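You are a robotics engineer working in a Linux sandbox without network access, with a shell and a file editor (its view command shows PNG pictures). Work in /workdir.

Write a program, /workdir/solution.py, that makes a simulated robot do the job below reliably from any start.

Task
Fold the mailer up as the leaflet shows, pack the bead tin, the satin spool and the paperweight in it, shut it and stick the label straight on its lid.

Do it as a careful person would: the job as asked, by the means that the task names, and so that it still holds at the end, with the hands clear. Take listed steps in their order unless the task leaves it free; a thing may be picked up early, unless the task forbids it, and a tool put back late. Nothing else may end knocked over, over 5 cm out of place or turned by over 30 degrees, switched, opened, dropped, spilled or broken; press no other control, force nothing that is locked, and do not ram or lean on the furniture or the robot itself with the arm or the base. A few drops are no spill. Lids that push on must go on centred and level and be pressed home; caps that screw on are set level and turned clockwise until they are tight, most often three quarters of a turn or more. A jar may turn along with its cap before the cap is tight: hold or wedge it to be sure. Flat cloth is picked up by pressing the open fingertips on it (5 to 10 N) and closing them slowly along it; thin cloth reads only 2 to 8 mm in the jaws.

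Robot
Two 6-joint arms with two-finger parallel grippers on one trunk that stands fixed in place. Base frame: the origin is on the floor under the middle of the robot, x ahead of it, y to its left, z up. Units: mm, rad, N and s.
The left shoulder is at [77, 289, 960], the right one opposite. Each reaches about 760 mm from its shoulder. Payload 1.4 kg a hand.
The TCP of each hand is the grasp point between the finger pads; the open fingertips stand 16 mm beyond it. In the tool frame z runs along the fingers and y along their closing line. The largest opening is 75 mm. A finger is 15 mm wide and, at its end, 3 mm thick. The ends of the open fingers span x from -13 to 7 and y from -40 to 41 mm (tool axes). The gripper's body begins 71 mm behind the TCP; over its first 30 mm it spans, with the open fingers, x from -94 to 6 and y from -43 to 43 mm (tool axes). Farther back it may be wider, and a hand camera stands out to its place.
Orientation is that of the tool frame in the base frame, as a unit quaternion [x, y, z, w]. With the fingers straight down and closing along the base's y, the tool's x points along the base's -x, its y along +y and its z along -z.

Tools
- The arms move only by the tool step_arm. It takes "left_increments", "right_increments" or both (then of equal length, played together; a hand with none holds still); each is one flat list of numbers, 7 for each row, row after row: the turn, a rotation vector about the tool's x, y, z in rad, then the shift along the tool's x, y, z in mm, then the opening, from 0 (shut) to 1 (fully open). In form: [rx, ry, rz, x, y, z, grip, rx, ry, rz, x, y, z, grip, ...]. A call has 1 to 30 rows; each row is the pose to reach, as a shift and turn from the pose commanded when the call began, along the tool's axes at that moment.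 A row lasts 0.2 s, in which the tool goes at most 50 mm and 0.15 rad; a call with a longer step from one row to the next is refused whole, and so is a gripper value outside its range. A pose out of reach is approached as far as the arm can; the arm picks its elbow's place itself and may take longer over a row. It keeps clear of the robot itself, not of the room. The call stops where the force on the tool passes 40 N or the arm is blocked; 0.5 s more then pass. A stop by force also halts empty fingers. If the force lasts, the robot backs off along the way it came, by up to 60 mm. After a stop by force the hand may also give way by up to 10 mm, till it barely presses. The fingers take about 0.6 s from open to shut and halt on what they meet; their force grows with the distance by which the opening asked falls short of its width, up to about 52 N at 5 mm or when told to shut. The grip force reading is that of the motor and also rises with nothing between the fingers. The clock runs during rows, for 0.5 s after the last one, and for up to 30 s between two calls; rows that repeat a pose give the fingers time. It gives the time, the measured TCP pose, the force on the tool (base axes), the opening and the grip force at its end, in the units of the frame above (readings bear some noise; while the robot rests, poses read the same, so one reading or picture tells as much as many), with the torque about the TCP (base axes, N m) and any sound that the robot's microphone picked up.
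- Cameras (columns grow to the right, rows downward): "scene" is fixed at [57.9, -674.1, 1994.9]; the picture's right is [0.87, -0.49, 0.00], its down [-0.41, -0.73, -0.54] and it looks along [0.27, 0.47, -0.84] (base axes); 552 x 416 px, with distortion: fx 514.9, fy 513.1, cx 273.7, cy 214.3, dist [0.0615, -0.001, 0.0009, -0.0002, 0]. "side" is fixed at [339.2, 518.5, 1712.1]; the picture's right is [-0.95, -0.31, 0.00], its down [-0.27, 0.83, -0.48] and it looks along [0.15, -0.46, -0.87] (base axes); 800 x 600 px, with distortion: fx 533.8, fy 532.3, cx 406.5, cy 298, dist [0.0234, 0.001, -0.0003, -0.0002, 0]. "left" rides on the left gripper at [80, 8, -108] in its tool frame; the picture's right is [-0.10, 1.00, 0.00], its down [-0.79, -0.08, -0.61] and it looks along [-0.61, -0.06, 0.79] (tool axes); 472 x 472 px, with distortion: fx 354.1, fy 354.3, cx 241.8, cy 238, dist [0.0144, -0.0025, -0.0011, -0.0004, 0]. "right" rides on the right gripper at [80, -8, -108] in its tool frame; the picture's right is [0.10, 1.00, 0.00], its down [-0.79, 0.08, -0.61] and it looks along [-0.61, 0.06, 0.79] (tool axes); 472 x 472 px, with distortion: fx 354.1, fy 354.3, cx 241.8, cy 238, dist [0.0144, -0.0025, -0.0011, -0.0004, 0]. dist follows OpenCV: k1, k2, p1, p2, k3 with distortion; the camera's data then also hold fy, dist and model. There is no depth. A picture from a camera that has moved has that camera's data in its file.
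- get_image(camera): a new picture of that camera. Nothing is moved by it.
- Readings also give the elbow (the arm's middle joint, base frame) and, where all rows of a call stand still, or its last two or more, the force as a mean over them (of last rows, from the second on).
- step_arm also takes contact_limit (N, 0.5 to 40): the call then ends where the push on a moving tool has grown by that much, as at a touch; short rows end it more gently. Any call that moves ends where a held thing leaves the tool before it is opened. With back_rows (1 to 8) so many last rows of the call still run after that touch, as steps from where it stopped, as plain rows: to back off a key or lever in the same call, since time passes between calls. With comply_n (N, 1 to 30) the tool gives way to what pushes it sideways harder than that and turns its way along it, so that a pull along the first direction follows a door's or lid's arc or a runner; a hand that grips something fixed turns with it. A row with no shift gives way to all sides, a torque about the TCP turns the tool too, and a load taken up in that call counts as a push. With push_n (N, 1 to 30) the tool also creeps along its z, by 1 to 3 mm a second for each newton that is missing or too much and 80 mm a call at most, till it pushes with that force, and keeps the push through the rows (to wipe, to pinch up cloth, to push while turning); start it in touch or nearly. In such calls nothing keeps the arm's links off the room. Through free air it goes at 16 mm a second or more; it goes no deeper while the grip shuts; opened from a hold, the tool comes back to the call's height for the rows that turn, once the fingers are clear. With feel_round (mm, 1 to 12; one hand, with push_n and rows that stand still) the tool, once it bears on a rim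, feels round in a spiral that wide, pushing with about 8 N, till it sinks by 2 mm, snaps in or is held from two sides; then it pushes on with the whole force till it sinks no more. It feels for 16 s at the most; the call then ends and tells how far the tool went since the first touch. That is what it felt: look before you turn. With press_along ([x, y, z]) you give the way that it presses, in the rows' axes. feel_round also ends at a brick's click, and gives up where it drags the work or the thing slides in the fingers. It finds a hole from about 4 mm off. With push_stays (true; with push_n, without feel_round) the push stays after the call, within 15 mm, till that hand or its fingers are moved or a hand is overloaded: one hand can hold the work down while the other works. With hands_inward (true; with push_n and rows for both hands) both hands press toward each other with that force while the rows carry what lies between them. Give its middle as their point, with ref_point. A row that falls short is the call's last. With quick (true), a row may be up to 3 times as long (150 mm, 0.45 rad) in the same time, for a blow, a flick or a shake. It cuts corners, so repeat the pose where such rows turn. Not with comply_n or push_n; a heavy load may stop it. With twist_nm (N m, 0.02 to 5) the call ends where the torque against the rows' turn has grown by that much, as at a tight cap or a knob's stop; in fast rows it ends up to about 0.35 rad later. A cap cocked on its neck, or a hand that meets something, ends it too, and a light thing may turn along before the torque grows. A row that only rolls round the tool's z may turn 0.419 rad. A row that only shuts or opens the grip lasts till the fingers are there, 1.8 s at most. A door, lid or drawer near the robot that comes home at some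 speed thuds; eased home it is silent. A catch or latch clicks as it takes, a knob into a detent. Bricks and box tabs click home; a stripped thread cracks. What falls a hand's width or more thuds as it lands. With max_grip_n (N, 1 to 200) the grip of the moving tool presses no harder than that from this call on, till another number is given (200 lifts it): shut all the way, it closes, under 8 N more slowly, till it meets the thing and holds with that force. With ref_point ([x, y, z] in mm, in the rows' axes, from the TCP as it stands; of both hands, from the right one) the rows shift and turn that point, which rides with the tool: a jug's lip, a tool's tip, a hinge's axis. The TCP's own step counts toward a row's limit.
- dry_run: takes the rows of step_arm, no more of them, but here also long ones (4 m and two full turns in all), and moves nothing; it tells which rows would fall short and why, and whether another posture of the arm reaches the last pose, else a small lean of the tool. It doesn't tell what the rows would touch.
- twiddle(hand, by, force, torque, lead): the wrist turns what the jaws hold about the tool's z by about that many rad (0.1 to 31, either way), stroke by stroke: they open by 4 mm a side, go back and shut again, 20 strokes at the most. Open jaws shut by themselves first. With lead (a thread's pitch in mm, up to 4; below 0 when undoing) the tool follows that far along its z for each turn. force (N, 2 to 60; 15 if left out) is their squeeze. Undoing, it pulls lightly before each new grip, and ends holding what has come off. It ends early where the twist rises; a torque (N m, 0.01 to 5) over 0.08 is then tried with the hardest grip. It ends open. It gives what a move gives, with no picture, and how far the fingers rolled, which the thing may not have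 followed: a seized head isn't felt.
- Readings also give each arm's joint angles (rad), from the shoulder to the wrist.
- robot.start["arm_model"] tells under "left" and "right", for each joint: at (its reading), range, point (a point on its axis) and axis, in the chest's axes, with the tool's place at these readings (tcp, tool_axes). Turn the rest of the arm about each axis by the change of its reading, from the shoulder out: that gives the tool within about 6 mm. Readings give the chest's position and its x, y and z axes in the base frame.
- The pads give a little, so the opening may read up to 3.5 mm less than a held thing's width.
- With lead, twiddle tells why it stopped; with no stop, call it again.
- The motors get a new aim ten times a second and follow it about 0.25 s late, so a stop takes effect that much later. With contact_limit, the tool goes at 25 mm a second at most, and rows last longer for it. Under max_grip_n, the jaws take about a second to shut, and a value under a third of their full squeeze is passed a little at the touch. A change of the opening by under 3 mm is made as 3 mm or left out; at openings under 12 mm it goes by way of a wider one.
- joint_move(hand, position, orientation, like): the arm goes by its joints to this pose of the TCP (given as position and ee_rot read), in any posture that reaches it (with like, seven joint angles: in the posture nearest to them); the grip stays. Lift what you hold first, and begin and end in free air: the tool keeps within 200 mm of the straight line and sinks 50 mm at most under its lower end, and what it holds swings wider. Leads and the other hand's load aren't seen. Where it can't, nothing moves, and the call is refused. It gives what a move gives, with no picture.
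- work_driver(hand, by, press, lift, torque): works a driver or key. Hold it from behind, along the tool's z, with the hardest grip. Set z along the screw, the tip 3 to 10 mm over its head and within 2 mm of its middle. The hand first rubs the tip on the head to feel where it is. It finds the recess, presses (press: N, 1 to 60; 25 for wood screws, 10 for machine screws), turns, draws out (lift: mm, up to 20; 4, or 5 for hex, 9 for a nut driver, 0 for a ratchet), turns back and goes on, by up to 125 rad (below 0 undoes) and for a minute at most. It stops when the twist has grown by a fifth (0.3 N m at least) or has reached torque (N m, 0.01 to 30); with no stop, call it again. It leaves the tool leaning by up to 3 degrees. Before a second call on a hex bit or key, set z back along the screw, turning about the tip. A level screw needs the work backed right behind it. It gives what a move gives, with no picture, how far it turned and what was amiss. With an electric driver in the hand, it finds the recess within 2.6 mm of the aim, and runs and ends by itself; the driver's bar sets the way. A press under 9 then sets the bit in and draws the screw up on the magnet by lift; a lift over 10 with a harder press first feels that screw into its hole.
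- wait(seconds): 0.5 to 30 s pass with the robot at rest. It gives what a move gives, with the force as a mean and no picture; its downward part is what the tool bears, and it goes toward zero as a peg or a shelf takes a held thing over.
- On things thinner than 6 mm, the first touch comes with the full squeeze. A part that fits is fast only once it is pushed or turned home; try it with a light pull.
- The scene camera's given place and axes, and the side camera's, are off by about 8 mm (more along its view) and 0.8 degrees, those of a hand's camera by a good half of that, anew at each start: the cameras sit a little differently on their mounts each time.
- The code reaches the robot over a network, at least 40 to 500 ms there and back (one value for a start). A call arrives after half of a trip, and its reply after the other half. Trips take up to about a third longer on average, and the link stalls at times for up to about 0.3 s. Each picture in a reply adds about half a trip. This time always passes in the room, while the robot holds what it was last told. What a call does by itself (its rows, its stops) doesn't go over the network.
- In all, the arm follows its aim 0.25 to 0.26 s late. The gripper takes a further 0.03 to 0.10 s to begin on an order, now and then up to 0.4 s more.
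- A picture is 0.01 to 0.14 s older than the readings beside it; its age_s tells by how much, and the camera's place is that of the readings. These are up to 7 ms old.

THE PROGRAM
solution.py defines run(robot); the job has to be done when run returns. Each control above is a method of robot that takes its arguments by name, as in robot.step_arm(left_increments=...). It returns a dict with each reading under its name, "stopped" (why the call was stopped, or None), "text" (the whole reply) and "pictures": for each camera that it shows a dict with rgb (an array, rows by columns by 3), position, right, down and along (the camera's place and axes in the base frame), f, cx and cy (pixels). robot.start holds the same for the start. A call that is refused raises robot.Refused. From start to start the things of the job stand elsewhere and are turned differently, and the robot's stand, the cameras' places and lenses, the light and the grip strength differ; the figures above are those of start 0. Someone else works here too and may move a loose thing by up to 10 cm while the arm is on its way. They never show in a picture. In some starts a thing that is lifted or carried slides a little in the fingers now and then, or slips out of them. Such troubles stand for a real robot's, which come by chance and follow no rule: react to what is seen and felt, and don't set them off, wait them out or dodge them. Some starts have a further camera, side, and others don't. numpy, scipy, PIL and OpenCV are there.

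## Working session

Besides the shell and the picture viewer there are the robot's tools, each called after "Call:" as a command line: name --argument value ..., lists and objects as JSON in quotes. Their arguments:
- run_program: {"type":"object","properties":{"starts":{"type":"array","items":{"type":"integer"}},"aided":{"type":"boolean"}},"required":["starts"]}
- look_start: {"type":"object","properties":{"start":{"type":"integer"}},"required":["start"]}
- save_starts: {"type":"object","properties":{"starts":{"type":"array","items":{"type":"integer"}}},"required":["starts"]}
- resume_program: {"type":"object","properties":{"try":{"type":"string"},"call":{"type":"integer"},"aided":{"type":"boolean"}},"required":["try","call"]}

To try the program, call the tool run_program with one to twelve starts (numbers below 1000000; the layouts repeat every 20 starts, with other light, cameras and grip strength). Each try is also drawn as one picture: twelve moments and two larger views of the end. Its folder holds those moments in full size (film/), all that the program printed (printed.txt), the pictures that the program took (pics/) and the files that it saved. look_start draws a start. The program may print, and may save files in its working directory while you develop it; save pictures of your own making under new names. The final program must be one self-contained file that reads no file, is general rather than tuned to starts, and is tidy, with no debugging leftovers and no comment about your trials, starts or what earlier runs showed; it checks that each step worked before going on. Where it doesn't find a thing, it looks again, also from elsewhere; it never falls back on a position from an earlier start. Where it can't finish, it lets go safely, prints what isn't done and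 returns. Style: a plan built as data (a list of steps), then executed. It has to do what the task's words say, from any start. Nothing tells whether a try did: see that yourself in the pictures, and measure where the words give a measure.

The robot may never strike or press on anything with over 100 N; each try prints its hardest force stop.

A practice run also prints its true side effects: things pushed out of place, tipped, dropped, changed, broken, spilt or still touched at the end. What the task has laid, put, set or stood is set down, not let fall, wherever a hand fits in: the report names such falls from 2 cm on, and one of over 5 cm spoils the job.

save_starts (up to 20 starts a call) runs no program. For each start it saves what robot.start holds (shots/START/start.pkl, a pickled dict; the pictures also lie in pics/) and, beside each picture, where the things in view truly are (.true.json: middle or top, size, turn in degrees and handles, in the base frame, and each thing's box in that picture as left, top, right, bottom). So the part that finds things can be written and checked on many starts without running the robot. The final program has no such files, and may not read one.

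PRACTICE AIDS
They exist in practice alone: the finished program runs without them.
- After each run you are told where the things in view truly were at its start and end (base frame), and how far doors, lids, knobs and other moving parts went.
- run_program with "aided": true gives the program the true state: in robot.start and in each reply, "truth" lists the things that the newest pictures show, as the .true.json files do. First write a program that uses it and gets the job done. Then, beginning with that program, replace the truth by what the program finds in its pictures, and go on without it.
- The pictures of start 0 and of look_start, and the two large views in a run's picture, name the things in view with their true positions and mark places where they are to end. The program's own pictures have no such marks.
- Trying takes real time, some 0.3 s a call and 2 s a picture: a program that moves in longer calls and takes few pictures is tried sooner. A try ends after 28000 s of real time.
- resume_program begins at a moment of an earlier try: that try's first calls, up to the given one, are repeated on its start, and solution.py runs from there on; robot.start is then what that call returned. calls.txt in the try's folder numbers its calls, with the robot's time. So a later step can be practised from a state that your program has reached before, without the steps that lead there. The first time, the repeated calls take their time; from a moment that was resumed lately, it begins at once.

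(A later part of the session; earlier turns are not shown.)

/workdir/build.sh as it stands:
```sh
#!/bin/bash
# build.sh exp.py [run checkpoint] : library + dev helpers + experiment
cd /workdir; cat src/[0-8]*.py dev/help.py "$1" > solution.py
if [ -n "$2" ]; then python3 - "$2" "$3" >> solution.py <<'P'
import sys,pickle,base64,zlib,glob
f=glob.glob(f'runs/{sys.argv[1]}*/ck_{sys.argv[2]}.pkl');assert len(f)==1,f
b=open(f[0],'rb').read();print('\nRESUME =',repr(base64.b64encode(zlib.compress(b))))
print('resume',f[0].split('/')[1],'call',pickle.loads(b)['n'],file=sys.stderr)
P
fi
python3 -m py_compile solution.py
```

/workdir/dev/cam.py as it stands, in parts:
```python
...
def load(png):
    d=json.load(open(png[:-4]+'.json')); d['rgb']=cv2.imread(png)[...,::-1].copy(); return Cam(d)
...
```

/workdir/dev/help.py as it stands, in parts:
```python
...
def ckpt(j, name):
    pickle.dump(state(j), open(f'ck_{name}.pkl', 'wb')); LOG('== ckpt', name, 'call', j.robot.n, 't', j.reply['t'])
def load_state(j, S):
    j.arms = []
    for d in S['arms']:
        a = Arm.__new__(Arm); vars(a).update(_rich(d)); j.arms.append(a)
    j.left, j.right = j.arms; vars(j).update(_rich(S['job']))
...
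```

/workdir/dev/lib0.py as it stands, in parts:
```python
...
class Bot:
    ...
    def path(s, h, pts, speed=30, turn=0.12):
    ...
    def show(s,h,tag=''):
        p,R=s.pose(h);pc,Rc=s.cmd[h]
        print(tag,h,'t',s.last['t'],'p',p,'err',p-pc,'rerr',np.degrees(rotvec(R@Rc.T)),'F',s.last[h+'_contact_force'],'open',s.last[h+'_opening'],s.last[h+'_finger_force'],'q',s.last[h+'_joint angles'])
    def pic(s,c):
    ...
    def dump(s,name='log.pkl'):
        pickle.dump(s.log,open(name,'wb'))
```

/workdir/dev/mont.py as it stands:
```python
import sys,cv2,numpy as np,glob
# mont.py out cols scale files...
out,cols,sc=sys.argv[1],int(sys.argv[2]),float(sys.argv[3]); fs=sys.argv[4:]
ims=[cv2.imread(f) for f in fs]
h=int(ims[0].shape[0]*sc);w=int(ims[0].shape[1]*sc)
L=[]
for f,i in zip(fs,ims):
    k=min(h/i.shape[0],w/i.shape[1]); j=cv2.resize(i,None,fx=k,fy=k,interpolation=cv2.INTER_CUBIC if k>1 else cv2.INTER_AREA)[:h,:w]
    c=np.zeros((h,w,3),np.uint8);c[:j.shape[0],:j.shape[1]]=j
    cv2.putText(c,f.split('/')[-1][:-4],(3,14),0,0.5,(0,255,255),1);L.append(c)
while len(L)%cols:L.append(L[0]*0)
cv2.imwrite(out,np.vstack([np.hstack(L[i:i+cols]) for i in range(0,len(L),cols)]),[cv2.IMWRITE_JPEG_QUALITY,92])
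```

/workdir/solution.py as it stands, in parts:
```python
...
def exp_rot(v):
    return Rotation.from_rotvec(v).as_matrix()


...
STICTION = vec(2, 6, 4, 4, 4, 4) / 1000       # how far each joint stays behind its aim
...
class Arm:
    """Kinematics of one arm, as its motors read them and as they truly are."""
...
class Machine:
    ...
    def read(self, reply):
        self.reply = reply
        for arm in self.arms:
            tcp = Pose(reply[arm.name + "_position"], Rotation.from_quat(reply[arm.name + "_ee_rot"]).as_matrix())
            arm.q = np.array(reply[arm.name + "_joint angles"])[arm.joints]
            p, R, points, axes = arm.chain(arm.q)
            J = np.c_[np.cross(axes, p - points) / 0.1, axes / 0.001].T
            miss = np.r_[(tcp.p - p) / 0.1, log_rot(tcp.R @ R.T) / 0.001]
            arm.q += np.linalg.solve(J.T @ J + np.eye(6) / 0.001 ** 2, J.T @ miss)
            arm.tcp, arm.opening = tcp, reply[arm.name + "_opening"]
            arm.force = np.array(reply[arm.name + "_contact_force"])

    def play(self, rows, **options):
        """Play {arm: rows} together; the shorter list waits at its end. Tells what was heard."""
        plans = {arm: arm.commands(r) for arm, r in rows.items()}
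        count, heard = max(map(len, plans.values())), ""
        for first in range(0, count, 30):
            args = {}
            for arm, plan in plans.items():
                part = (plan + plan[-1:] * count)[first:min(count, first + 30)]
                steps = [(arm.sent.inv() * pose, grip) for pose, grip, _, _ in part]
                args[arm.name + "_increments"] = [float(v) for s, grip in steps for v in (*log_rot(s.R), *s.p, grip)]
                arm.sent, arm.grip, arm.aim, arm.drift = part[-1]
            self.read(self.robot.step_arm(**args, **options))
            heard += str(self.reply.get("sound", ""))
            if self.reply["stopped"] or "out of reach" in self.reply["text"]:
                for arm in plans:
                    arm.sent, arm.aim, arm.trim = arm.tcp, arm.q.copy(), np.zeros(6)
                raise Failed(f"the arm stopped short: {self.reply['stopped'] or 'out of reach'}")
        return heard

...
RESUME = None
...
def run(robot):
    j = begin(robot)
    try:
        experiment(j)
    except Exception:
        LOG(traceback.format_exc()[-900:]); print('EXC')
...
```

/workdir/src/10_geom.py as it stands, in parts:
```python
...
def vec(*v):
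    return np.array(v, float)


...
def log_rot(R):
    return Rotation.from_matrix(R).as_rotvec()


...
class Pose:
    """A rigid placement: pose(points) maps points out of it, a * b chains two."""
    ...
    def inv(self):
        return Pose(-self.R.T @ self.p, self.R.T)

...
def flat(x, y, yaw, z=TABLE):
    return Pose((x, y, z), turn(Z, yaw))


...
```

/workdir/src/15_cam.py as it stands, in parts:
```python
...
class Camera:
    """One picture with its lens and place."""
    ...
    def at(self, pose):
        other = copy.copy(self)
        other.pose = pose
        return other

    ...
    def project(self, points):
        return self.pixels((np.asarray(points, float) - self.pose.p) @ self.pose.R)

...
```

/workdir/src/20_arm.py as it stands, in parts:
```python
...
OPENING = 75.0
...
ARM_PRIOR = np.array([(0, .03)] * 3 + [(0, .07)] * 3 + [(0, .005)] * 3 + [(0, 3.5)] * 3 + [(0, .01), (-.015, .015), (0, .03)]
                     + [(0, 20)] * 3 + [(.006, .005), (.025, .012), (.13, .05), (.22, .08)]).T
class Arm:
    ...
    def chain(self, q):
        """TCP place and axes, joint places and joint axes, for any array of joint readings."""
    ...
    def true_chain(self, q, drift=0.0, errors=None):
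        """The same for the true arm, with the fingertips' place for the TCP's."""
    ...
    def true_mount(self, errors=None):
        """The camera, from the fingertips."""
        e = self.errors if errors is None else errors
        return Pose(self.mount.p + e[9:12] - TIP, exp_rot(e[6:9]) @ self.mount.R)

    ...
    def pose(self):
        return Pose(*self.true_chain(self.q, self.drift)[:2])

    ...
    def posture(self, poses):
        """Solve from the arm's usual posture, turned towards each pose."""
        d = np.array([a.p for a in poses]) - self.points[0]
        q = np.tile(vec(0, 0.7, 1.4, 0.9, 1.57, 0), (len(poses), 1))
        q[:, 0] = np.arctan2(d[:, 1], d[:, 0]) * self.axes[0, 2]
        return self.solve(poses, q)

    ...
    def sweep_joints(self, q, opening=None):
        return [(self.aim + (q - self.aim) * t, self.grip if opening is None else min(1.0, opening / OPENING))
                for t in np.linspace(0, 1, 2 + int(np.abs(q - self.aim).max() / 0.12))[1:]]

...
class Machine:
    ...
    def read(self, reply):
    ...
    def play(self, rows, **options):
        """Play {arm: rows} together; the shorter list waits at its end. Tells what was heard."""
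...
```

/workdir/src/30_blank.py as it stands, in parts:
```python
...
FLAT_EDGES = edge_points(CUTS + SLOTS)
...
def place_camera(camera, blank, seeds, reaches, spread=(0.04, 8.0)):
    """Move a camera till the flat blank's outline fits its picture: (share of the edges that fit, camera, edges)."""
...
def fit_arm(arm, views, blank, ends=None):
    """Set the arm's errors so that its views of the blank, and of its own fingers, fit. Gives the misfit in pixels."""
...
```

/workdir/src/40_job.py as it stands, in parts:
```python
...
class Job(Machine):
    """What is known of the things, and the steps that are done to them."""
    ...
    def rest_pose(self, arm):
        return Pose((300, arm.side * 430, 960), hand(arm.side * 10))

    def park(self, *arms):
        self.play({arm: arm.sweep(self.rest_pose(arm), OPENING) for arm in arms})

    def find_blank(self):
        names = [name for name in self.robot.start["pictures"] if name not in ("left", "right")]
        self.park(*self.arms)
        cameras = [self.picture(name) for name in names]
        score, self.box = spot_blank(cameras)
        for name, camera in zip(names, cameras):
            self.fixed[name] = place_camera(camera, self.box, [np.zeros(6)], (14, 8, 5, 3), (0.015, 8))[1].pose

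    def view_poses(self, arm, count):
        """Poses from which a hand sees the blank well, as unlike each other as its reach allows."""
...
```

View /workdir/v/m.jpg

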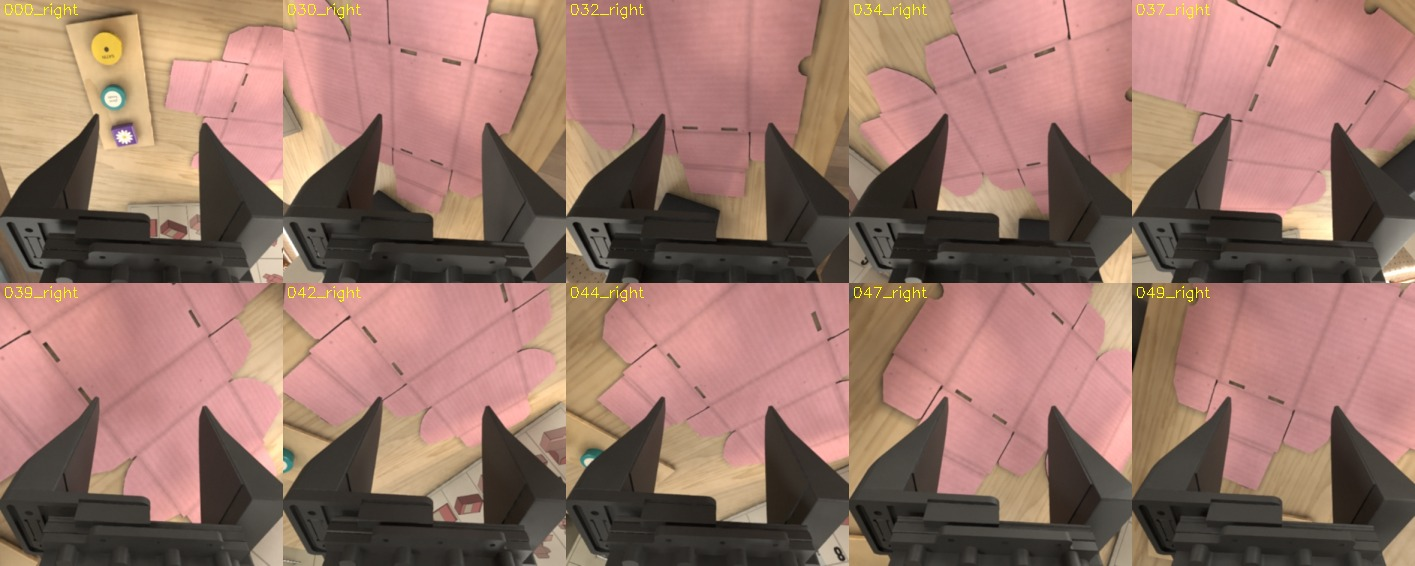

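```bash
cd /workdir; cat > dev/off.py <<'E'
# offline helpers
import glob,json,pickle,sys,os
src=''.join(open(f).read() for f in sorted(glob.glob('/workdir/src/[0-8]*.py')))+open('/workdir/dev/help.py').read()
exec(compile(src,'lib','exec'))
def LOG(*a): print(*a)
def pic(path):
    d=json.load(open(path.replace('.png','.json'))); d['rgb']=cv2.imread(path)[...,::-1]; return Camera(d)
def load_ck(run,name):
    j=Job.__new__(Job); load_state(j,pickle.load(open(glob.glob(f'/workdir/runs/{run}*/ck_{name}.pkl')[0],'rb'))); return j
def nominal_q(a,cam,q0):
    T=cam.pose*a.mount.inv()
    def f(q):
        p,R,_,_=a.chain(q); return np.r_[(p-T.p)/200,log_rot(R@T.R.T)]
    return least_squares(f,q0).x
E
cat > t2.py <<'E'
exec(open('dev/off.py').read())
j=load_ck('008','cal'); a=j.right; a.errors=ARM_PRIOR[0].copy()
views=[];last=a.posture([j.rest_pose(a)])[0][0]
for f in sorted(glob.glob('runs/008_start14/pics/0[3-9]*right.png')):
    c=pic(f); q=nominal_q(a,c,last); d=np.clip((q-last)/.002,-1,1); last=q
    cam=c.at(Pose(*a.true_chain(q,d)[:2])*a.true_mount())
    seeds = [vec(x, b, 0, 0, 0, 0) for x in (0, -2, 2) for b in (0, -2, 2)]
    n,pl,e=place_camera(cam,j.box,seeds,(30,14,8,5,4))
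    views.append((q,d,pl,e))
    im=c.rgb[...,::-1].copy()
    for u,v in pl.project(j.box(FLAT_EDGES[0])): cv2.circle(im,(int(u),int(v)),1,(255,0,0),-1)
    cv2.imwrite(f'v/o{len(views)}.png',im)
    print(f[-13:],np.degrees(q),round(n,2),len(e[0]),pl.pose.p-cam.pose.p,np.degrees(log_rot(pl.pose.R@cam.pose.R.T)))
    if len(views)<4: fit_arm(a,views,j.box)
for k in range(9):
    a.errors=ARM_PRIOR[0].copy(); print(k,fit_arm(a,views[:k]+views[k+1:],j.box))
E
python3 t2.py; python3 dev/mont.py v/m.jpg 5 0.65 v/o[1-9].png
```

```text
030_right.png [ 66.1  28.1  96.1  40.5 109.3 -25. ] 0.83 287 [ 2.9  0.5 21.2] [-3.5 -0.3  2. ]
032_right.png [ 63.8  66.4  24.9  81.4  99.4 -15. ] 0.96 203 [ 0.3 -6.4 -3.5] [-1.4  0.6  0.1]
034_right.png [ 50.3  49.1  56.4  68.   94.  -12.2] 0.93 268 [1.2 3.3 4.5] [0.1 0.  0. ]
037_right.png [36.9 42.  76.4 54.3 69.7 18. ] 0.82 201 [-8.7  1.7 -5.4] [-0.6  0.4  0.3]
039_right.png [28.  72.  29.3 77.4 51.3 64.9] 0.79 189 [-12.2   9.2 -14.3] [-1.7  3.3  0.5]
042_right.png [46.6 28.9 85.4 49.8 90.3 84.1] 0.99 318 [-10.4   6.7  -0.7] [ 1.  -0.6 -0.1]
044_right.png [50.1 53.2 46.2 80.1 91.6 91.5] 0.95 213 [-10.7   7.5   1.1] [0.1 0.1 0.3]
047_right.png [ 29.4  22.6 118.3  17.5  55.3  93.1] 0.77 231 [-16.1   9.  -12.4] [-0.4  1.  -0.2]
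049_right.png [ 31.1  46.3  68.5  64.6  63.  107.5] 0.9 160 [-11.1  12.   -4. ] [-0.1  0.7  0.3]
0 2.463628893439054
1 3.7354650970629497
2 3.5598760885177314
3 3.5527080238705424
4 2.2342390019625222
5 3.696854927914968
6 3.854853612954005
7 3.5971977099459806
8 3.7547233920501553
```

View /workdir/v/m.jpg

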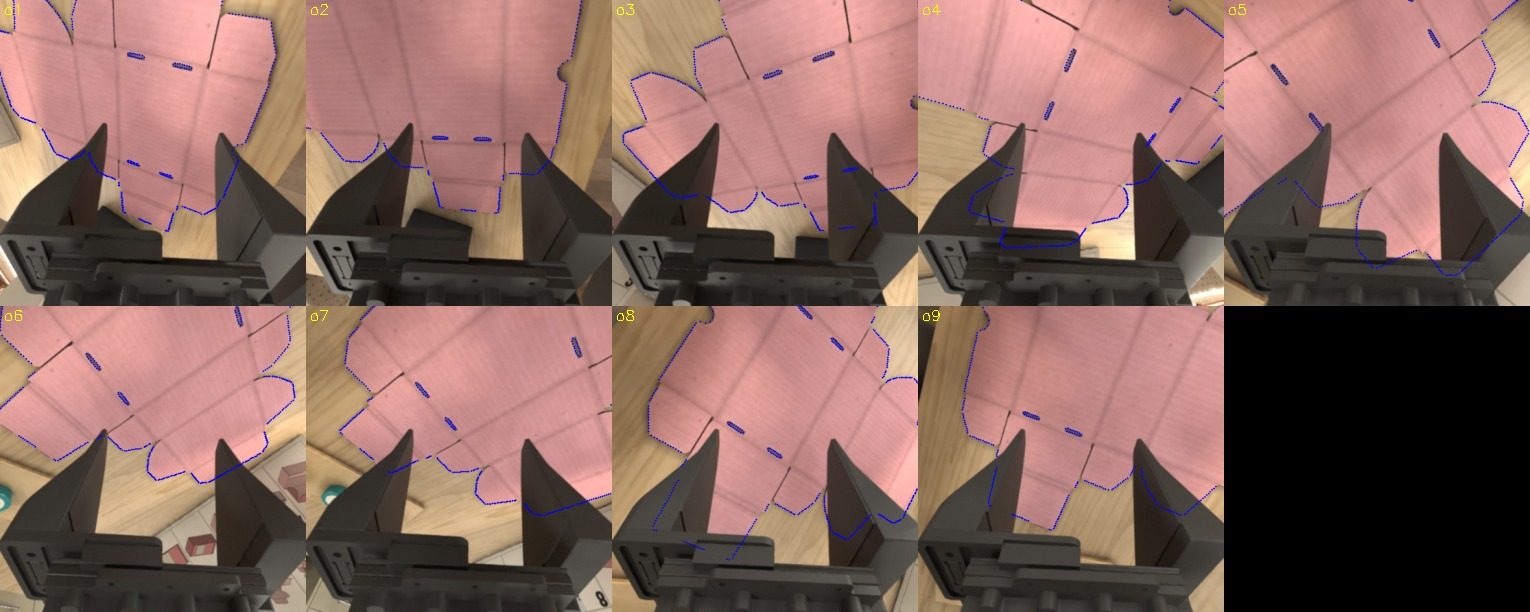

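```bash
cd /workdir; cat >> t2.py <<'E'
import itertools
res=[]
for ks in itertools.combinations(range(9),2):
    a.errors=ARM_PRIOR[0].copy(); res.append((round(fit_arm(a,[v for i,v in enumerate(views) if i not in ks],j.box),2),ks))
print(sorted(res)[:4])
ks=min(res)[1]
a.errors=ARM_PRIOR[0].copy(); fit_arm(a,[v for i,v in enumerate(views) if i not in ks],j.box)
print((a.errors - ARM_PRIOR[0]) / ARM_PRIOR[1])
for q,d,pl,e in views:
    cam=Pose(*a.true_chain(q,d)[:2])*a.true_mount(); print(pl.pose.p-cam.p,np.degrees(log_rot(pl.pose.R@cam.R.T)),d)
E
python3 t2.py | tail -11;  python3 dev/mont.py v/m.jpg 3 1.1 v/o[158].png
```

```text
[(np.float64(1.58), (0, 7)), (np.float64(1.67), (4, 5)), (np.float64(1.88), (4, 7)), (np.float64(2.02), (0, 4))]
[ 0.7  5.2 -4.1  0.2  0.8 -0.2 -2.2 -0.3  0.4  2.2 -2.3 -1.4  3.6  0.1  0.5 -0.5 -0.1  3.3  6.5 -0.8 -0.5  0.4]
[ -3.6  -7.7 -17.4] [-0.3  0.5  0.2] [ 1.  1.  1. -1.  1. -1.]
[5.1 1.6 3.1] [-0.7  0.8  0.2] [-1.  1. -1.  1. -1.  1.]
[-2.1 -2.3 -0.1] [ 0.5 -0.3 -0. ] [-1. -1.  1. -1. -1.  1.]
[-4.5 -0.3 -1.9] [ 0.4 -0.9  0.2] [-1. -1.  1. -1. -1.  1.]
[ 6.2 -0.6 -0. ] [-0.1  1.2  0.1] [-1.  1. -1.  1. -1.  1.]
[-1.5 -7.1 -3. ] [ 1.2 -0.3  0.3] [ 1. -1.  1. -1.  1.  1.]
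[ 5.4 -3.7  6.3] [ 0.8  0.8 -0.2] [ 1.  1. -1.  1.  1.  1.]
[ -9.8  -6.6 -20.1] [ 0.4 -0.4  0.8] [-1. -1.  1. -1. -1.  1.]
[-1.3 -7.5  2.3] [ 1.6 -0.4 -0.1] [ 1.  1. -1.  1.  1.  1.]
```

View /workdir/v/m.jpg

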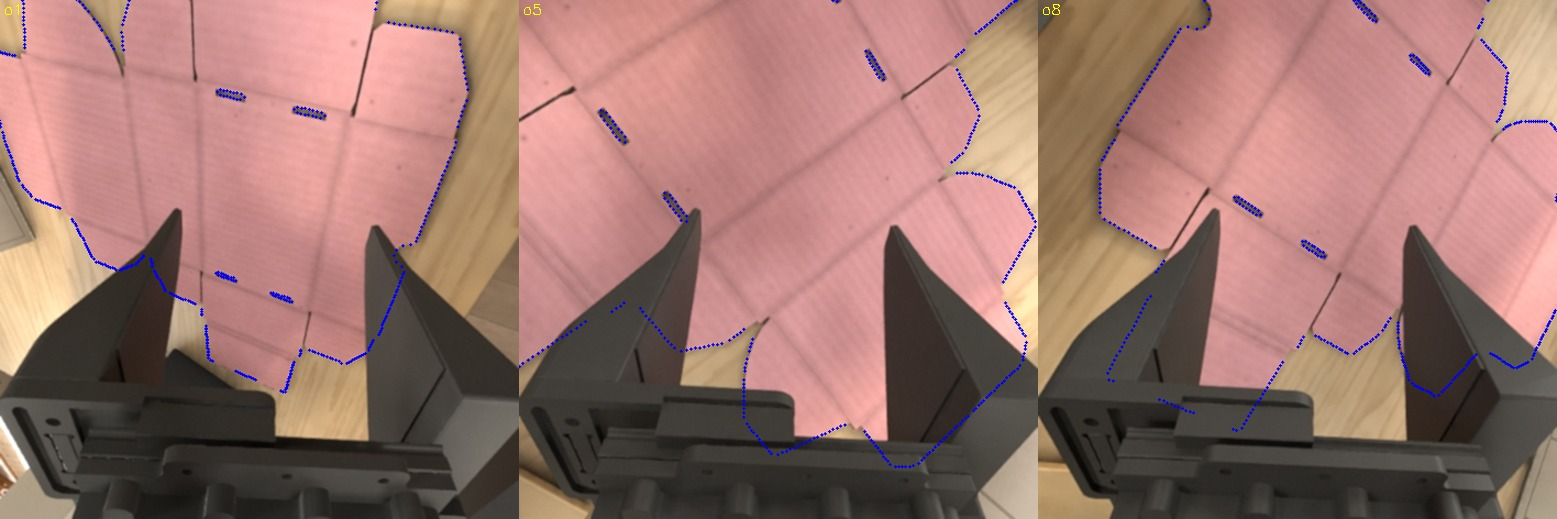

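```bash
cd /workdir; cat > t3.py <<'E'
exec(open('dev/off.py').read())
j=load_ck('008','cal'); true=flat(356,108,2.0); fix=true*j.box.inv(); print(j.box.p,j.box.yaw)
np.set_printoptions(precision=2)
for a in j.arms:
  last=a.posture([j.rest_pose(a)])[0][0]; e0=a.errors.copy()
  for f in sorted(glob.glob(f'runs/008_start14/pics/0*{a.name}.png'))[1:]:
    c=pic(f); q=nominal_q(a,c,last); d=np.clip((q-last)/.002,-1,1); last=q
    cam=c.at(Pose(*a.true_chain(q,d)[:2])*a.true_mount())
    seeds = [vec(x, b, 0, 0, 0, 0) for x in (0, -2, 2) for b in (0, -2, 2)]
    n,pl,e=place_camera(cam,j.box,seeds,(30,14,8,5,4),(0.1,30))
    qt=nominal_q(a,pl.at(fix*pl.pose),q)
    print(a.name,np.degrees(q).round(),round(n,2),np.degrees(qt-q),d)
E
python3 t3.py
```

```text
[346. 110. 740.] 1.9999999999979998
left [ 39.  52.  63.  80. 111. -66.] 0.74 [ 2.28 -3.59  5.9  -6.43  1.12 -1.99] [ 1.  1. -1. -1.  1. -1.]
left [ 38.  -9. 139.  29.  97. -60.] 0.89 [ 4.5  -3.6   2.07 -2.64  3.35 -0.46] [-1. -1.  1. -1. -1.  1.]
left [ 68.  30. 101.  53. 121. -35.] 0.94 [ 3.41 -0.32  0.07 -2.24  1.68 -0.59] [ 1.  1. -1.  1.  1.  1.]
left [  6.  25.  96.  66.  69. -31.] 0.9 [ 1.85 -4.86  5.79 -6.48  1.48 -2.95] [-1. -1. -1.  1. -1.  1.]
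left [33. 38. 78. 59. 89. -3.] 0.99 [ 2.52 -3.46  4.85 -5.93  1.79 -2.47] [ 1.  1. -1. -1.  1.  1.]
left [ 21.  20. 113.  43.  70.  68.] 0.96 [ 2.63 -3.75  3.97 -5.8   1.94 -2.07] [-1. -1.  1. -1. -1.  1.]
left [36. 33. 78. 72. 91. 90.] 0.96 [ 2.63 -2.94  3.73 -5.53  1.72 -1.88] [ 1.  1. -1.  1.  1.  1.]
left [-2. 48. 74. 73. 62. 95.] 0.99 [ 1.14 -4.83  7.57 -8.    1.44 -3.89] [-1.  1. -1.  1. -1.  1.]
left [ 10.  -4. 152.   6.  64. 110.] 0.99 [ 2.39 -5.37  3.5  -3.99  2.52 -2.14] [ 1. -1.  1. -1.  1.  1.]
right [ 66.  28.  96.  41. 109. -25.] 0.83 [-0.61  0.34 -2.14  4.74  1.6  -3.16] [ 1.  1. -1. -1.  1. -1.]
right [ 64.  66.  25.  81.  99. -15.] 0.96 [ -0.48   5.64 -11.16   9.92   1.94  -3.34] [-1.  1. -1.  1. -1.  1.]
right [ 50.  49.  56.  68.  94. -12.] 0.93 [-0.58  1.64 -3.99  5.54  1.9  -3.16] [-1. -1.  1. -1. -1.  1.]
right [37. 42. 76. 54. 70. 18.] 0.82 [-0.31  0.83 -2.38  5.15  2.07 -3.17] [-1. -1.  1. -1. -1.  1.]
right [28. 72. 29. 77. 51. 65.] 0.79 [ 0.12  1.49 -0.22  5.31  1.91 -2.85] [-1.  1. -1.  1. -1.  1.]
right [47. 29. 85. 50. 90. 84.] 0.99 [ 0.35  0.46 -3.13  4.54  1.6  -2.09] [ 1. -1.  1. -1.  1.  1.]
right [50. 53. 46. 80. 92. 91.] 0.95 [ 0.4   1.95 -4.75  5.77  1.66 -1.96] [ 1.  1. -1.  1.  1.  1.]
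right [ 29.  23. 118.  17.  55.  93.] 0.77 [ 0.28  0.11 -1.58  4.93  1.7  -2.5 ] [-1. -1.  1. -1. -1.  1.]
right [ 31.  46.  68.  65.  63. 108.] 0.9 [ 0.17  1.57 -4.29  5.69  1.58 -2.19] [ 1.  1. -1.  1.  1.  1.]
```

```bash
cd /workdir; cat > t3.py <<'E'
exec(open('dev/off.py').read())
j=load_ck('008','cal'); true=flat(356,108,2.0); fix=true*j.box.inv()
np.set_printoptions(precision=2)
D={}
for a in j.arms:
  last=a.posture([j.rest_pose(a)])[0][0]; e0=a.errors.copy(); V=[]
  for f in sorted(glob.glob(f'runs/008_start14/pics/0*{a.name}.png'))[1:]:
    c=pic(f); q=nominal_q(a,c,last); d=np.clip((q-last)/.002,-1,1); last=q
    cam=c.at(Pose(*a.true_chain(q,d)[:2])*a.true_mount())
    seeds = [vec(x, b, 0, 0, 0, 0) for x in (0, -2, 2) for b in (0, -2, 2)]
    n,pl,e=place_camera(cam,j.box,seeds,(30,14,8,5,4),(0.1,30))
    T=fix*pl.pose
    print(a.name,np.degrees(q).round(),round(n,2),c.pose.p.round(),T.p-c.pose.p,np.degrees(log_rot(T.R@c.pose.R.T)))
    V.append((q,d,pl.at(T),e))
  D[a.name]=V
  a.errors=ARM_PRIOR[0].copy()
  for i in range(3): print(fit_arm(a,V,true),((a.errors - ARM_PRIOR[0]) / ARM_PRIOR[1]).round(1))
E
python3 t3.py; python3 -c "
import pickle;s=pickle.load(open('shots/14/start.pkl','rb'));print(s['chest position'],s['arm_model']['right'])
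s=pickle.load(open('shots/0/start.pkl','rb'));print(s['chest position'],s['arm_model']['right'])"
```

```text
left [ 39.  52.  63.  80. 111. -66.] 0.74 [ 462.  145. 1001.] [ -7.64 -12.88   0.55] [-1.64 -3.03 -4.34]
left [ 38.  -9. 139.  29.  97. -60.] 0.89 [285. 272. 977.] [ -5.27 -11.5    9.35] [-0.16 -5.25 -3.64]
left [ 68.  30. 101.  53. 121. -35.] 0.94 [250.  82. 996.] [-11.07 -14.     0.72] [-1.47 -2.3  -3.99]
left [  6.  25.  96.  66.  69. -31.] 0.9 [316. 318. 984.] [-2.48 -0.94 -6.82] [ 0.5  -6.69 -4.71]
left [33. 38. 78. 59. 89. -3.] 0.99 [335. 138. 972.] [-4.78 -5.05 -4.22] [-0.81 -4.92 -4.74]
left [ 21.  20. 113.  43.  70.  68.] 0.96 [280.  83. 990.] [-18.86  -3.31  -5.05] [-0.36 -6.6  -4.35]
left [36. 33. 78. 72. 91. 90.] 0.96 [ 312.  -32. 1013.] [-17.81  -6.51  -0.91] [-1.46 -4.75 -4.54]
left [-2. 48. 74. 73. 62. 95.] 0.99 [503. 175. 992.] [-24.9   -8.98   1.31] [ 0.77 -7.02 -4.83]
left [ 10.  -4. 152.   6.  64. 110.] 0.99 [280. 126. 995.] [-22.1   -6.72   3.06] [ 1.78 -7.24 -2.86]
0.7649742471246652 [ 0.4 -0.2 -0.3 -1.1  0.3 -1.   0.4  0.2  0.1 -0.  -0.3  0.5 -0.2 -0.  -0.1 -0.8 -0.2  0.4  1.  -0.6 -0.  -0.2]
0.764972913531292 [ 0.4 -0.2 -0.3 -1.1  0.3 -1.   0.4  0.2  0.1 -0.  -0.3  0.5 -0.2 -0.  -0.1 -0.8 -0.2  0.4  1.  -0.6 -0.  -0.2]
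0.7649725403709609 [ 0.4 -0.2 -0.3 -1.1  0.3 -1.   0.4  0.2  0.1 -0.  -0.3  0.5 -0.2 -0.  -0.1 -0.8 -0.2  0.4  1.  -0.6 -0.  -0.2]
right [ 66.  28.  96.  41. 109. -25.] 0.83 [252. -52. 971.] [ 8.39 -5.04 15.66] [-4.6  -0.41  1.88]
right [ 64.  66.  25.  81.  99. -15.] 0.96 [284.  44. 982.] [ 8.31 -9.41 10.79] [-5.63  0.34  2.57]
right [ 50.  49.  56.  68.  94. -12.] 0.93 [324. -41. 983.] [ 8.38 -8.73 12.6 ] [-4.04  0.57  2.39]
right [37. 42. 76. 54. 70. 18.] 0.82 [300. -59. 960.] [  2.1  -10.59   6.92] [-3.41  0.64  2.47]
right [28. 72. 29. 77. 51. 65.] 0.79 [414.  25. 999.] [ -8.02  -5.25 -10.51] [-3.89  3.41  2.44]
right [47. 29. 85. 50. 90. 84.] 0.99 [ 255.   83. 1011.] [-3.28 -3.53  5.81] [-2.82 -0.22  1.95]
right [50. 53. 46. 80. 92. 91.] 0.95 [ 274.  146. 1002.] [-6.19 -5.53  2.01] [-3.39  0.71  2.38]
right [ 29.  23. 118.  17.  55.  93.] 0.77 [ 290.  -15. 1004.] [-3.76  0.31 -1.55] [-3.02  0.66  1.65]
right [ 31.  46.  68.  65.  63. 108.] 0.9 [ 410.   67. 1023.] [-2.9   1.07  1.96] [-2.36  0.91  2.16]
3.722473247304422 [ 0.8  7.4 -1.2 -0.1  0.6  0.3 -5.7 -0.5  0.6  2.  -3.3 -0.3  4.4 -2.6  1.4  0.4 -0.1  4.3 -0.8 -8.3 -1.1  7.6]
3.7224507566578247 [ 0.8  7.4 -1.2 -0.1  0.6  0.3 -5.7 -0.5  0.6  2.  -3.3 -0.3  4.4 -2.6  1.4  0.4 -0.1  4.3 -0.8 -8.3 -1.1  7.6]
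3.7224513730071003 [ 0.8  7.4 -1.2 -0.1  0.6  0.3 -5.7 -0.5  0.6  2.  -3.3 -0.3  4.4 -2.6  1.4  0.4 -0.1  4.3 -0.8 -8.3 -1.1  7.6]
[0.0, -0.0, 960.1] {'at': [0.49585, 0.20961, 0.0, 1.42332, 1.50639, 1.56469, 0.49567], 'range': [[-2.58309, 3.01942], [-1.53589, 2.05949], [0.0, 0.0], [0.03491, 3.05433], [-1.53589, 1.53589], [0.03491, 3.10669], [-2.05949, 2.05949]], 'point': [[60.0, -300.0, -40.9], [77.6, -290.5, 0.0], [77.6, -290.5, 0.0], [125.9, -264.3, 258.2], [344.3, -146.2, 302.9], [379.2, -127.4, 229.0], [344.4, -145.9, 193.6]], 'axis': [[0.0, 0.0, 1.0], [-0.4758, 0.8796, 0.0], [0.0, 0.0, 0.0], [-0.4758, 0.8796, 0.0], [-0.4758, 0.8796, 0.0], [-0.8796, -0.4758, -0.0023], [-0.0009, 0.0066, -1.0]], 'slides': [False, False, False, False, False, False, False], 'tcp': [300.3, -145.1, 62.6], 'tool_axes': [[-1.0, -0.0001, 0.0009], [-0.0001, 1.0, 0.0066], [-0.0009, 0.0066, -1.0]]}
[0.0, -0.0, 960.1] {'at': [-0.64507, 0.07575, 0.0, 1.76488, 1.29189, 1.5804, -0.6449], 'range': [[-2.58309, 3.01942], [-1.53589, 2.05949], [0.0, 0.0], [0.03491, 3.05433], [-1.53589, 1.53589], [0.03491, 3.10669], [-2.05949, 2.05949]], 'point': [[60.0, -300.0, -40.9], [76.0, -312.0, 0.0], [76.0, -312.0, 0.0], [92.0, -324.0, 263.2], [293.4, -475.6, 255.8], [325.5, -499.8, 182.1], [294.0, -476.5, 146.5]], 'axis': [[0.0, 0.0, 1.0], [0.6013, 0.799, 0.0], [0.0, 0.0, 0.0], [0.6013, 0.799, 0.0], [0.6013, 0.799, 0.0], [-0.799, 0.6012, -0.0092], [0.0016, -0.0131, -0.9999]], 'slides': [False, False, False, False, False, False, False], 'tcp': [250.2, -478.2, 15.4], 'tool_axes': [[-1.0, 0.0002, -0.0016], [0.0002, 0.9999, -0.0131], [0.0016, -0.0131, -0.9999]]}
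```

```bash
cd /workdir; cat > dev/e3.py <<'E'
def experiment(j):
    j.find_blank(); rec=[]
    for a in j.arms:
        for q in j.view_poses(a,16):
            j.play({a:a.sweep_joints(q,OPENING)}); q0=a.q.copy()
            r=j.robot.get_image(camera=a.name); j.read(r); q1=a.q.copy()
            j.read(j.robot.wait(seconds=1.0))
            r2=j.robot.get_image(camera=a.name); j.read(r2)
            rec.append((a.name,q,q0,q1,a.q.copy(),a.drift.copy(),r['pictures'][a.name],r2['pictures'][a.name]))
        j.park(a)
    pickle.dump(rec,open('rec.pkl','wb')); ckpt(j,'end')
E
./build.sh dev/e3.py
```

```text
(no output)
```

Call:
run_program --starts '[14,3]'

```text
start 14: the program ran to its end; ended at 8 s after 5 calls; force stops 0; side effects: none; picture: runs/009_start14/film.png
truly, at the start (base frame, mm): mailer middle [356.0, 108.0, 741.0], turned -88.0 degrees; bead tin middle [399.0, -214.0, 758.0], turned -74.0 degrees; mailer inside top [360.0, 108.0, 743.0], turned -88.0 degrees; satin spool middle [312.0, -230.0, 758.0], turned -74.0 degrees; paperweight middle [482.0, -185.0, 758.0], turned -68.0 degrees; label middle [371.0, 424.0, 815.0], turned -107.0 degrees; mailer left outer wall middle [352.0, 228.0, 741.0], turned to -0.0 degrees (shut 90.0, open 0.0); mailer left wall top middle [350.0, 263.0, 741.0], turned to 0.0 degrees (shut 90.0, open 0.0); mailer left front ear middle [268.0, 213.0, 741.0], turned to -0.0 degrees (shut 90.0, open 0.0); mailer left back ear middle [436.0, 220.0, 741.0], turned to 0.0 degrees (shut 90.0, open 0.0); mailer front wall middle [271.0, 105.0, 741.0], turned to 0.0 degrees (shut 90.0, open 0.0); mailer left inner wall middle [349.0, 297.0, 741.0], turned to 0.0 degrees (shut 90.0, open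 0.0); mailer back wall middle [442.0, 111.0, 741.0], turned to -0.0 degrees (shut 90.0, open 0.0); mailer left lid wing middle [522.0, 215.0, 741.0], turned to 0.0 degrees (shut 90.0, open 0.0); mailer lid middle [526.0, 115.0, 741.0], turned to -0.0 degrees (shut 90.0, open 0.0); mailer right outer wall middle [361.0, -12.0, 741.0], turned to -0.0 degrees (shut 90.0, open 0.0)
truly, at the end (base frame, mm): mailer middle [356.0, 108.0, 741.0], turned -88.0 degrees; bead tin middle [399.0, -214.0, 758.0], turned -74.0 degrees; mailer inside top [360.0, 108.0, 743.0], turned -88.0 degrees; satin spool middle [312.0, -230.0, 758.0], turned -74.0 degrees; paperweight middle [482.0, -185.0, 758.0], turned -68.0 degrees; label middle [371.0, 424.0, 815.0], turned -107.0 degrees; mailer back wall middle [442.0, 111.0, 741.0], turned to -0.0 degrees (shut 90.0, open 0.0); mailer lid middle [526.0, 115.0, 741.0], turned to -0.0 degrees (shut 90.0, open 0.0); mailer right back ear middle [445.0, 3.0, 741.0], turned to 0.0 degrees (shut 90.0, open 0.0); mailer left back ear middle [436.0, 220.0, 741.0], turned to 0.0 degrees (shut 90.0, open 0.0); mailer right lid wing middle [530.0, 15.0, 741.0], turned to 0.0 degrees (shut 90.0, open 0.0); mailer left lid wing middle [522.0, 215.0, 741.0], turned to 0.0 degrees (shut 90.0, open 0.0); mailer right outer wall middle [361.0, -12.0, 741.0], turned to -0.0 degrees (shut 90.0, open 0.0); mailer left outer wall middle [352.0, 228.0, 741.0], turned to -0.0 degrees (shut 90.0, open 0.0); mailer front wall middle [271.0, 105.0, 741.0], turned to 0.0 degrees (shut 90.0, open 0.0); mailer tuck flap middle [606.0, 118.0, 741.0], turned to -0.0 degrees (shut 90.0, open 0.0)
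truly, parts that move: mailer left outer wall turns from 90 (shut) to 0 (open) degrees: -0 at the start, -0 to -0 on the way, -0 at the end; mailer left wall top turns from 90 (shut) to 0 (open) degrees: 0 at the start, 0 to 0 on the way, 0 at the end; mailer left front ear turns from 90 (shut) to 0 (open) degrees: -0 at the start, -0 to -0 on the way, -0 at the end; mailer left back ear turns from 90 (shut) to 0 (open) degrees: 0 at the start, 0 to 0 on the way, 0 at the end; mailer front wall turns from 90 (shut) to 0 (open) degrees: 0 at the start, 0 to 0 on the way, 0 at the end; mailer left inner wall turns from 90 (shut) to 0 (open) degrees: 0 at the start, 0 to 0 on the way, 0 at the end; mailer back wall turns from 90 (shut) to 0 (open) degrees: -0 at the start, -0 to -0 on the way, -0 at the end; mailer left lid wing turns from 90 (shut) to 0 (open) degrees: 0 at the start, 0 to 0 on the way, 0 at the end
EXC

start 3: the program ran to its end; ended at 7 s after 5 calls; force stops 0; side effects: none; picture: runs/009_start3/film.png
truly, at the start (base frame, mm): mailer middle [370.0, 125.0, 741.0], turned -89.0 degrees; bead tin middle [383.0, -231.0, 758.0], turned -75.0 degrees; mailer inside top [374.0, 125.0, 743.0], turned -89.0 degrees; satin spool middle [295.0, -245.0, 758.0], turned -75.0 degrees; paperweight middle [466.0, -203.0, 758.0], turned -69.0 degrees; label middle [397.0, 457.0, 815.0], turned -113.0 degrees; mailer front wall middle [285.0, 124.0, 741.0], turned to 0.0 degrees (shut 90.0, open 0.0); mailer left front ear middle [284.0, 233.0, 741.0], turned to -0.0 degrees (shut 90.0, open 0.0); mailer left outer wall middle [368.0, 245.0, 741.0], turned to -0.0 degrees (shut 90.0, open 0.0); mailer left wall top middle [368.0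, 280.0, 741.0], turned to 0.0 degrees (shut 90.0, open 0.0); mailer right front ear middle [288.0, 15.0, 741.0], turned to -0.0 degrees (shut 90.0, open 0.0); mailer left inner wall middle [367.0, 314.0, 741.0], turned to 0.0 degrees (shut 90.0, open 0.0); mailer back wall middle [456.0, 127.0, 741.0], turned to -0.0 degrees (shut 90.0, open 0.0); mailer right outer wall middle [372.0, 5.0, 741.0], turned to -0.0 degrees (shut 90.0, open 0.0); mailer left back ear middle [453.0, 235.0, 741.0], turned to 0.0 degrees (shut 90.0, open 0.0); mailer right wall top middle [373.0, -30.0, 741.0], turned to 0.0 degrees (shut 90.0, open 0.0)
truly, at the end (base frame, mm): mailer middle [370.0, 125.0, 741.0], turned -89.0 degrees; bead tin middle [383.0, -231.0, 758.0], turned -75.0 degrees; mailer inside top [374.0, 125.0, 743.0], turned -89.0 degrees; satin spool middle [295.0, -245.0, 758.0], turned -75.0 degrees; paperweight middle [466.0, -203.0, 758.0], turned -69.0 degrees; label middle [397.0, 457.0, 815.0], turned -113.0 degrees; mailer left back ear middle [453.0, 235.0, 741.0], turned to 0.0 degrees (shut 90.0, open 0.0); mailer back wall middle [456.0, 127.0, 741.0], turned to -0.0 degrees (shut 90.0, open 0.0); mailer left outer wall middle [368.0, 245.0, 741.0], turned to -0.0 degrees (shut 90.0, open 0.0); mailer left lid wing middle [538.0, 228.0, 741.0], turned to 0.0 degrees (shut 90.0, open 0.0); mailer left wall top middle [368.0, 280.0, 741.0], turned to 0.0 degrees (shut 90.0, open 0.0); mailer lid middle [540.0, 128.0, 741.0], turned to -0.0 degrees (shut 90.0, open 0.0); mailer left inner wall middle [367.0, 314.0, 741.0], turned to 0.0 degrees (shut 90.0, open 0.0); mailer left front ear middle [284.0, 233.0, 741.0], turned to -0.0 degrees (shut 90.0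, open 0.0); mailer front wall middle [285.0, 124.0, 741.0], turned to 0.0 degrees (shut 90.0, open 0.0); mailer right back ear middle [456.0, 18.0, 741.0], turned to 0.0 degrees (shut 90.0, open 0.0)
truly, parts that move: mailer front wall turns from 90 (shut) to 0 (open) degrees: 0 at the start, 0 to 0 on the way, 0 at the end; mailer left front ear turns from 90 (shut) to 0 (open) degrees: -0 at the start, -0 to -0 on the way, -0 at the end; mailer left outer wall turns from 90 (shut) to 0 (open) degrees: -0 at the start, -0 to -0 on the way, -0 at the end; mailer left wall top turns from 90 (shut) to 0 (open) degrees: 0 at the start, 0 to 0 on the way, 0 at the end; mailer right front ear turns from 90 (shut) to 0 (open) degrees: -0 at the start, -0 to -0 on the way, -0 at the end; mailer left inner wall turns from 90 (shut) to 0 (open) degrees: 0 at the start, 0 to 0 on the way, 0 at the end; mailer back wall turns from 90 (shut) to 0 (open) degrees: -0 at the start, -0 to -0 on the way, -0 at the end; mailer right outer wall turns from 90 (shut) to 0 (open) degrees: -0 at the start, -0 to -0 on the way, -0 at the end
EXC
```

```bash
cd /workdir; tail -4 runs/009_start14/log.txt; cat > dev/mock.py <<'E'
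# dry check of solution.py against a kinematic stand-in: python3 dev/mock.py [start]
import sys,pickle,os,shutil
os.makedirs('/tmp/mock',exist_ok=True); os.chdir('/tmp/mock')
for f in os.listdir('.'): os.remove(f)
exec(compile(open('/workdir/solution.py').read(),'solution.py','exec'))
class Mock:
    class Refused(Exception): pass
    def __init__(s,n):
        s.start=pickle.load(open(f'/workdir/shots/{n%20}/start.pkl','rb')); s.t=0
        s.arms=[Arm(s.start,k) for k in ('left','right')]
        if RESUME:
            j=Job.__new__(Job); load_state(j,pickle.loads(zlib.decompress(base64.b64decode(RESUME)))); s.arms=j.arms
        s.start.update(s.reply(),pictures=s.start['pictures'])
    def reply(s):
        r=dict(t=s.t,stopped=None,text='',pictures={})
        for a in s.arms:
            q=np.zeros(7); q[a.joints]=a.q; p,R,_,_=a.chain(a.q)
            r.update({a.name+'_position':p,a.name+'_ee_rot':Rotation.from_matrix(R).as_quat(),a.name+'_joint angles':q,a.name+'_opening':a.grip*75,a.name+'_contact_force':[0,0,0],a.name+'_finger_force':0})
        return r
    def step_arm(s,**k):
        for a in s.arms:
            rows=k.get(a.name+'_increments')
            if rows is None: continue
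            base=a.sent; rows=np.reshape(rows,(-1,7))
            for r in rows:
                T=base*Pose(r[3:6],exp_rot(r[:3]))
                def f(q):
                    p,R,_,_=a.chain(q); return np.r_[(p-T.p)/200,log_rot(R@T.R.T)]
                q0=a.qc if hasattr(a,'qc') else a.q
                a.qc=least_squares(f,q0).x; a.drift=np.clip(a.drift+(a.qc-q0)/.004,-1,1)
            a.q=a.qc-a.drift*STICTION; a.sent=T; a.grip=rows[-1,6]
        s.t+=.2*len(rows)+.5
        return s.reply()
    def wait(s,seconds): s.t+=seconds; return s.reply()
    def get_image(s,camera): return dict(text='',pictures={camera:s.start['pictures'][camera]})
m=Mock(int(sys.argv[1]) if len(sys.argv)>1 else 14); run(m)
L=open('log.txt').read() if os.path.exists('log.txt') else ''
print('mock t',round(m.t), L[L.find('Traceback'):][-600:] if 'Traceback' in L or 'Error' in L or 'Failed' in L else 'ok')
E
sed -i 's/; j.read(r); q1=a.q.copy()/; q1=a.q.copy()/; s/; j.read(r2)$//' dev/e3.py; ./build.sh dev/e3.py; python3 dev/mock.py
```

```text
    tcp = Pose(reply[arm.name + "_position"], Rotation.from_quat(reply[arm.name + "_ee_rot"]).as_matrix())
               ~~~~~^^^^^^^^^^^^^^^^^^^^^^^^
KeyError: 'left_position'

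EXC
mock t 2 Traceback (most recent call last):
  File "solution.py", line 593, in run
  File "solution.py", line 600, in experiment
  File "solution.py", line 326, in play
  File "solution.py", line 535, in f
  File "/workdir/dev/mock.py", line 32, in step_arm
    s.t+=.2*len(rows)+.5
            ~~~^^^^^^
TypeError: object of type 'NoneType' has no len()
```

```bash
cd /workdir; sed -i 's/^        s.t+=.2\*len(rows)+.5/        s.t+=.2*max(len(v)\/7 for n,v in k.items() if n.endswith("increments"))+.5/' dev/mock.py; python3 dev/mock.py
```

```text
mock t 114 ok
```

Call:
run_program --starts '[14]' --aided true

```text
start 14: the program ran to its end; ended at 141 s after 133 calls; force stops 0; side effects: none; picture: runs/010_start14/film.png
truly, at the start (base frame, mm): mailer middle [356.0, 108.0, 741.0], turned -88.0 degrees; bead tin middle [399.0, -214.0, 758.0], turned -74.0 degrees; mailer inside top [360.0, 108.0, 743.0], turned -88.0 degrees; satin spool middle [312.0, -230.0, 758.0], turned -74.0 degrees; paperweight middle [482.0, -185.0, 758.0], turned -68.0 degrees; label middle [371.0, 424.0, 815.0], turned -107.0 degrees; mailer left outer wall middle [352.0, 228.0, 741.0], turned to -0.0 degrees (shut 90.0, open 0.0); mailer left wall top middle [350.0, 263.0, 741.0], turned to 0.0 degrees (shut 90.0, open 0.0); mailer left front ear middle [268.0, 213.0, 741.0], turned to -0.0 degrees (shut 90.0, open 0.0); mailer left back ear middle [436.0, 220.0, 741.0], turned to 0.0 degrees (shut 90.0, open 0.0); mailer front wall middle [271.0, 105.0, 741.0], turned to 0.0 degrees (shut 90.0, open 0.0); mailer left inner wall middle [349.0, 297.0, 741.0], turned to 0.0 degrees (shut 90.0, open 0.0); mailer back wall middle [442.0, 111.0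, 741.0], turned to -0.0 degrees (shut 90.0, open 0.0); mailer left lid wing middle [522.0, 215.0, 741.0], turned to 0.0 degrees (shut 90.0, open 0.0); mailer lid middle [526.0, 115.0, 741.0], turned to -0.0 degrees (shut 90.0, open 0.0); mailer right outer wall middle [361.0, -12.0, 741.0], turned to -0.0 degrees (shut 90.0, open 0.0)
truly, at the end (base frame, mm): mailer middle [356.0, 108.0, 741.0], turned -88.0 degrees; bead tin middle [399.0, -214.0, 758.0], turned -74.0 degrees; mailer inside top [360.0, 108.0, 743.0], turned -88.0 degrees; satin spool middle [312.0, -230.0, 758.0], turned -74.0 degrees; paperweight middle [482.0, -185.0, 758.0], turned -68.0 degrees; label middle [371.0, 424.0, 815.0], turned -107.0 degrees; label feeder middle [408.0, 412.0, 777.0], turned -107.0 degrees; mailer left inner wall middle [349.0, 297.0, 741.0], turned to 0.0 degrees (shut 90.0, open 0.0); mailer left wall top middle [350.0, 263.0, 741.0], turned to 0.0 degrees (shut 90.0, open 0.0); mailer left outer wall middle [352.0, 228.0, 741.0], turned to -0.0 degrees (shut 90.0, open 0.0); mailer left front ear middle [268.0, 213.0, 741.0], turned to -0.0 degrees (shut 90.0, open 0.0); order picking board middle [398.0, -209.0, 744.0], turned -74.0 degrees; mailer left back ear middle [436.0, 220.0, 741.0], turned to 0.0 degrees (shut 90.0, open 0.0); mailer left lid wing middle [522.0, 215.0, 741.0], turned to 0.0 degrees (shut 90.0, open 0.0); mailer front wall middle [271.0, 105.0, 741.0], turned to 0.0 degrees (shut 90.0, open 0.0); mailer right inner wall middle [364.0, -81.0, 741.0], turned to 0.0 degrees (shut 90.0, open 0.0)
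truly, parts that move: mailer left outer wall turns from 90 (shut) to 0 (open) degrees: -0 at the start, -0 to -0 on the way, -0 at the end; mailer left wall top turns from 90 (shut) to 0 (open) degrees: 0 at the start, 0 to 0 on the way, 0 at the end; mailer left front ear turns from 90 (shut) to 0 (open) degrees: -0 at the start, -0 to -0 on the way, -0 at the end; mailer left back ear turns from 90 (shut) to 0 (open) degrees: 0 at the start, 0 to 0 on the way, 0 at the end; mailer front wall turns from 90 (shut) to 0 (open) degrees: 0 at the start, 0 to 0 on the way, 0 at the end; mailer left inner wall turns from 90 (shut) to 0 (open) degrees: 0 at the start, 0 to 0 on the way, 0 at the end; mailer back wall turns from 90 (shut) to 0 (open) degrees: -0 at the start, -0 to -0 on the way, -0 at the end; mailer left lid wing turns from 90 (shut) to 0 (open) degrees: 0 at the start, 0 to 0 on the way, 0 at the end
```

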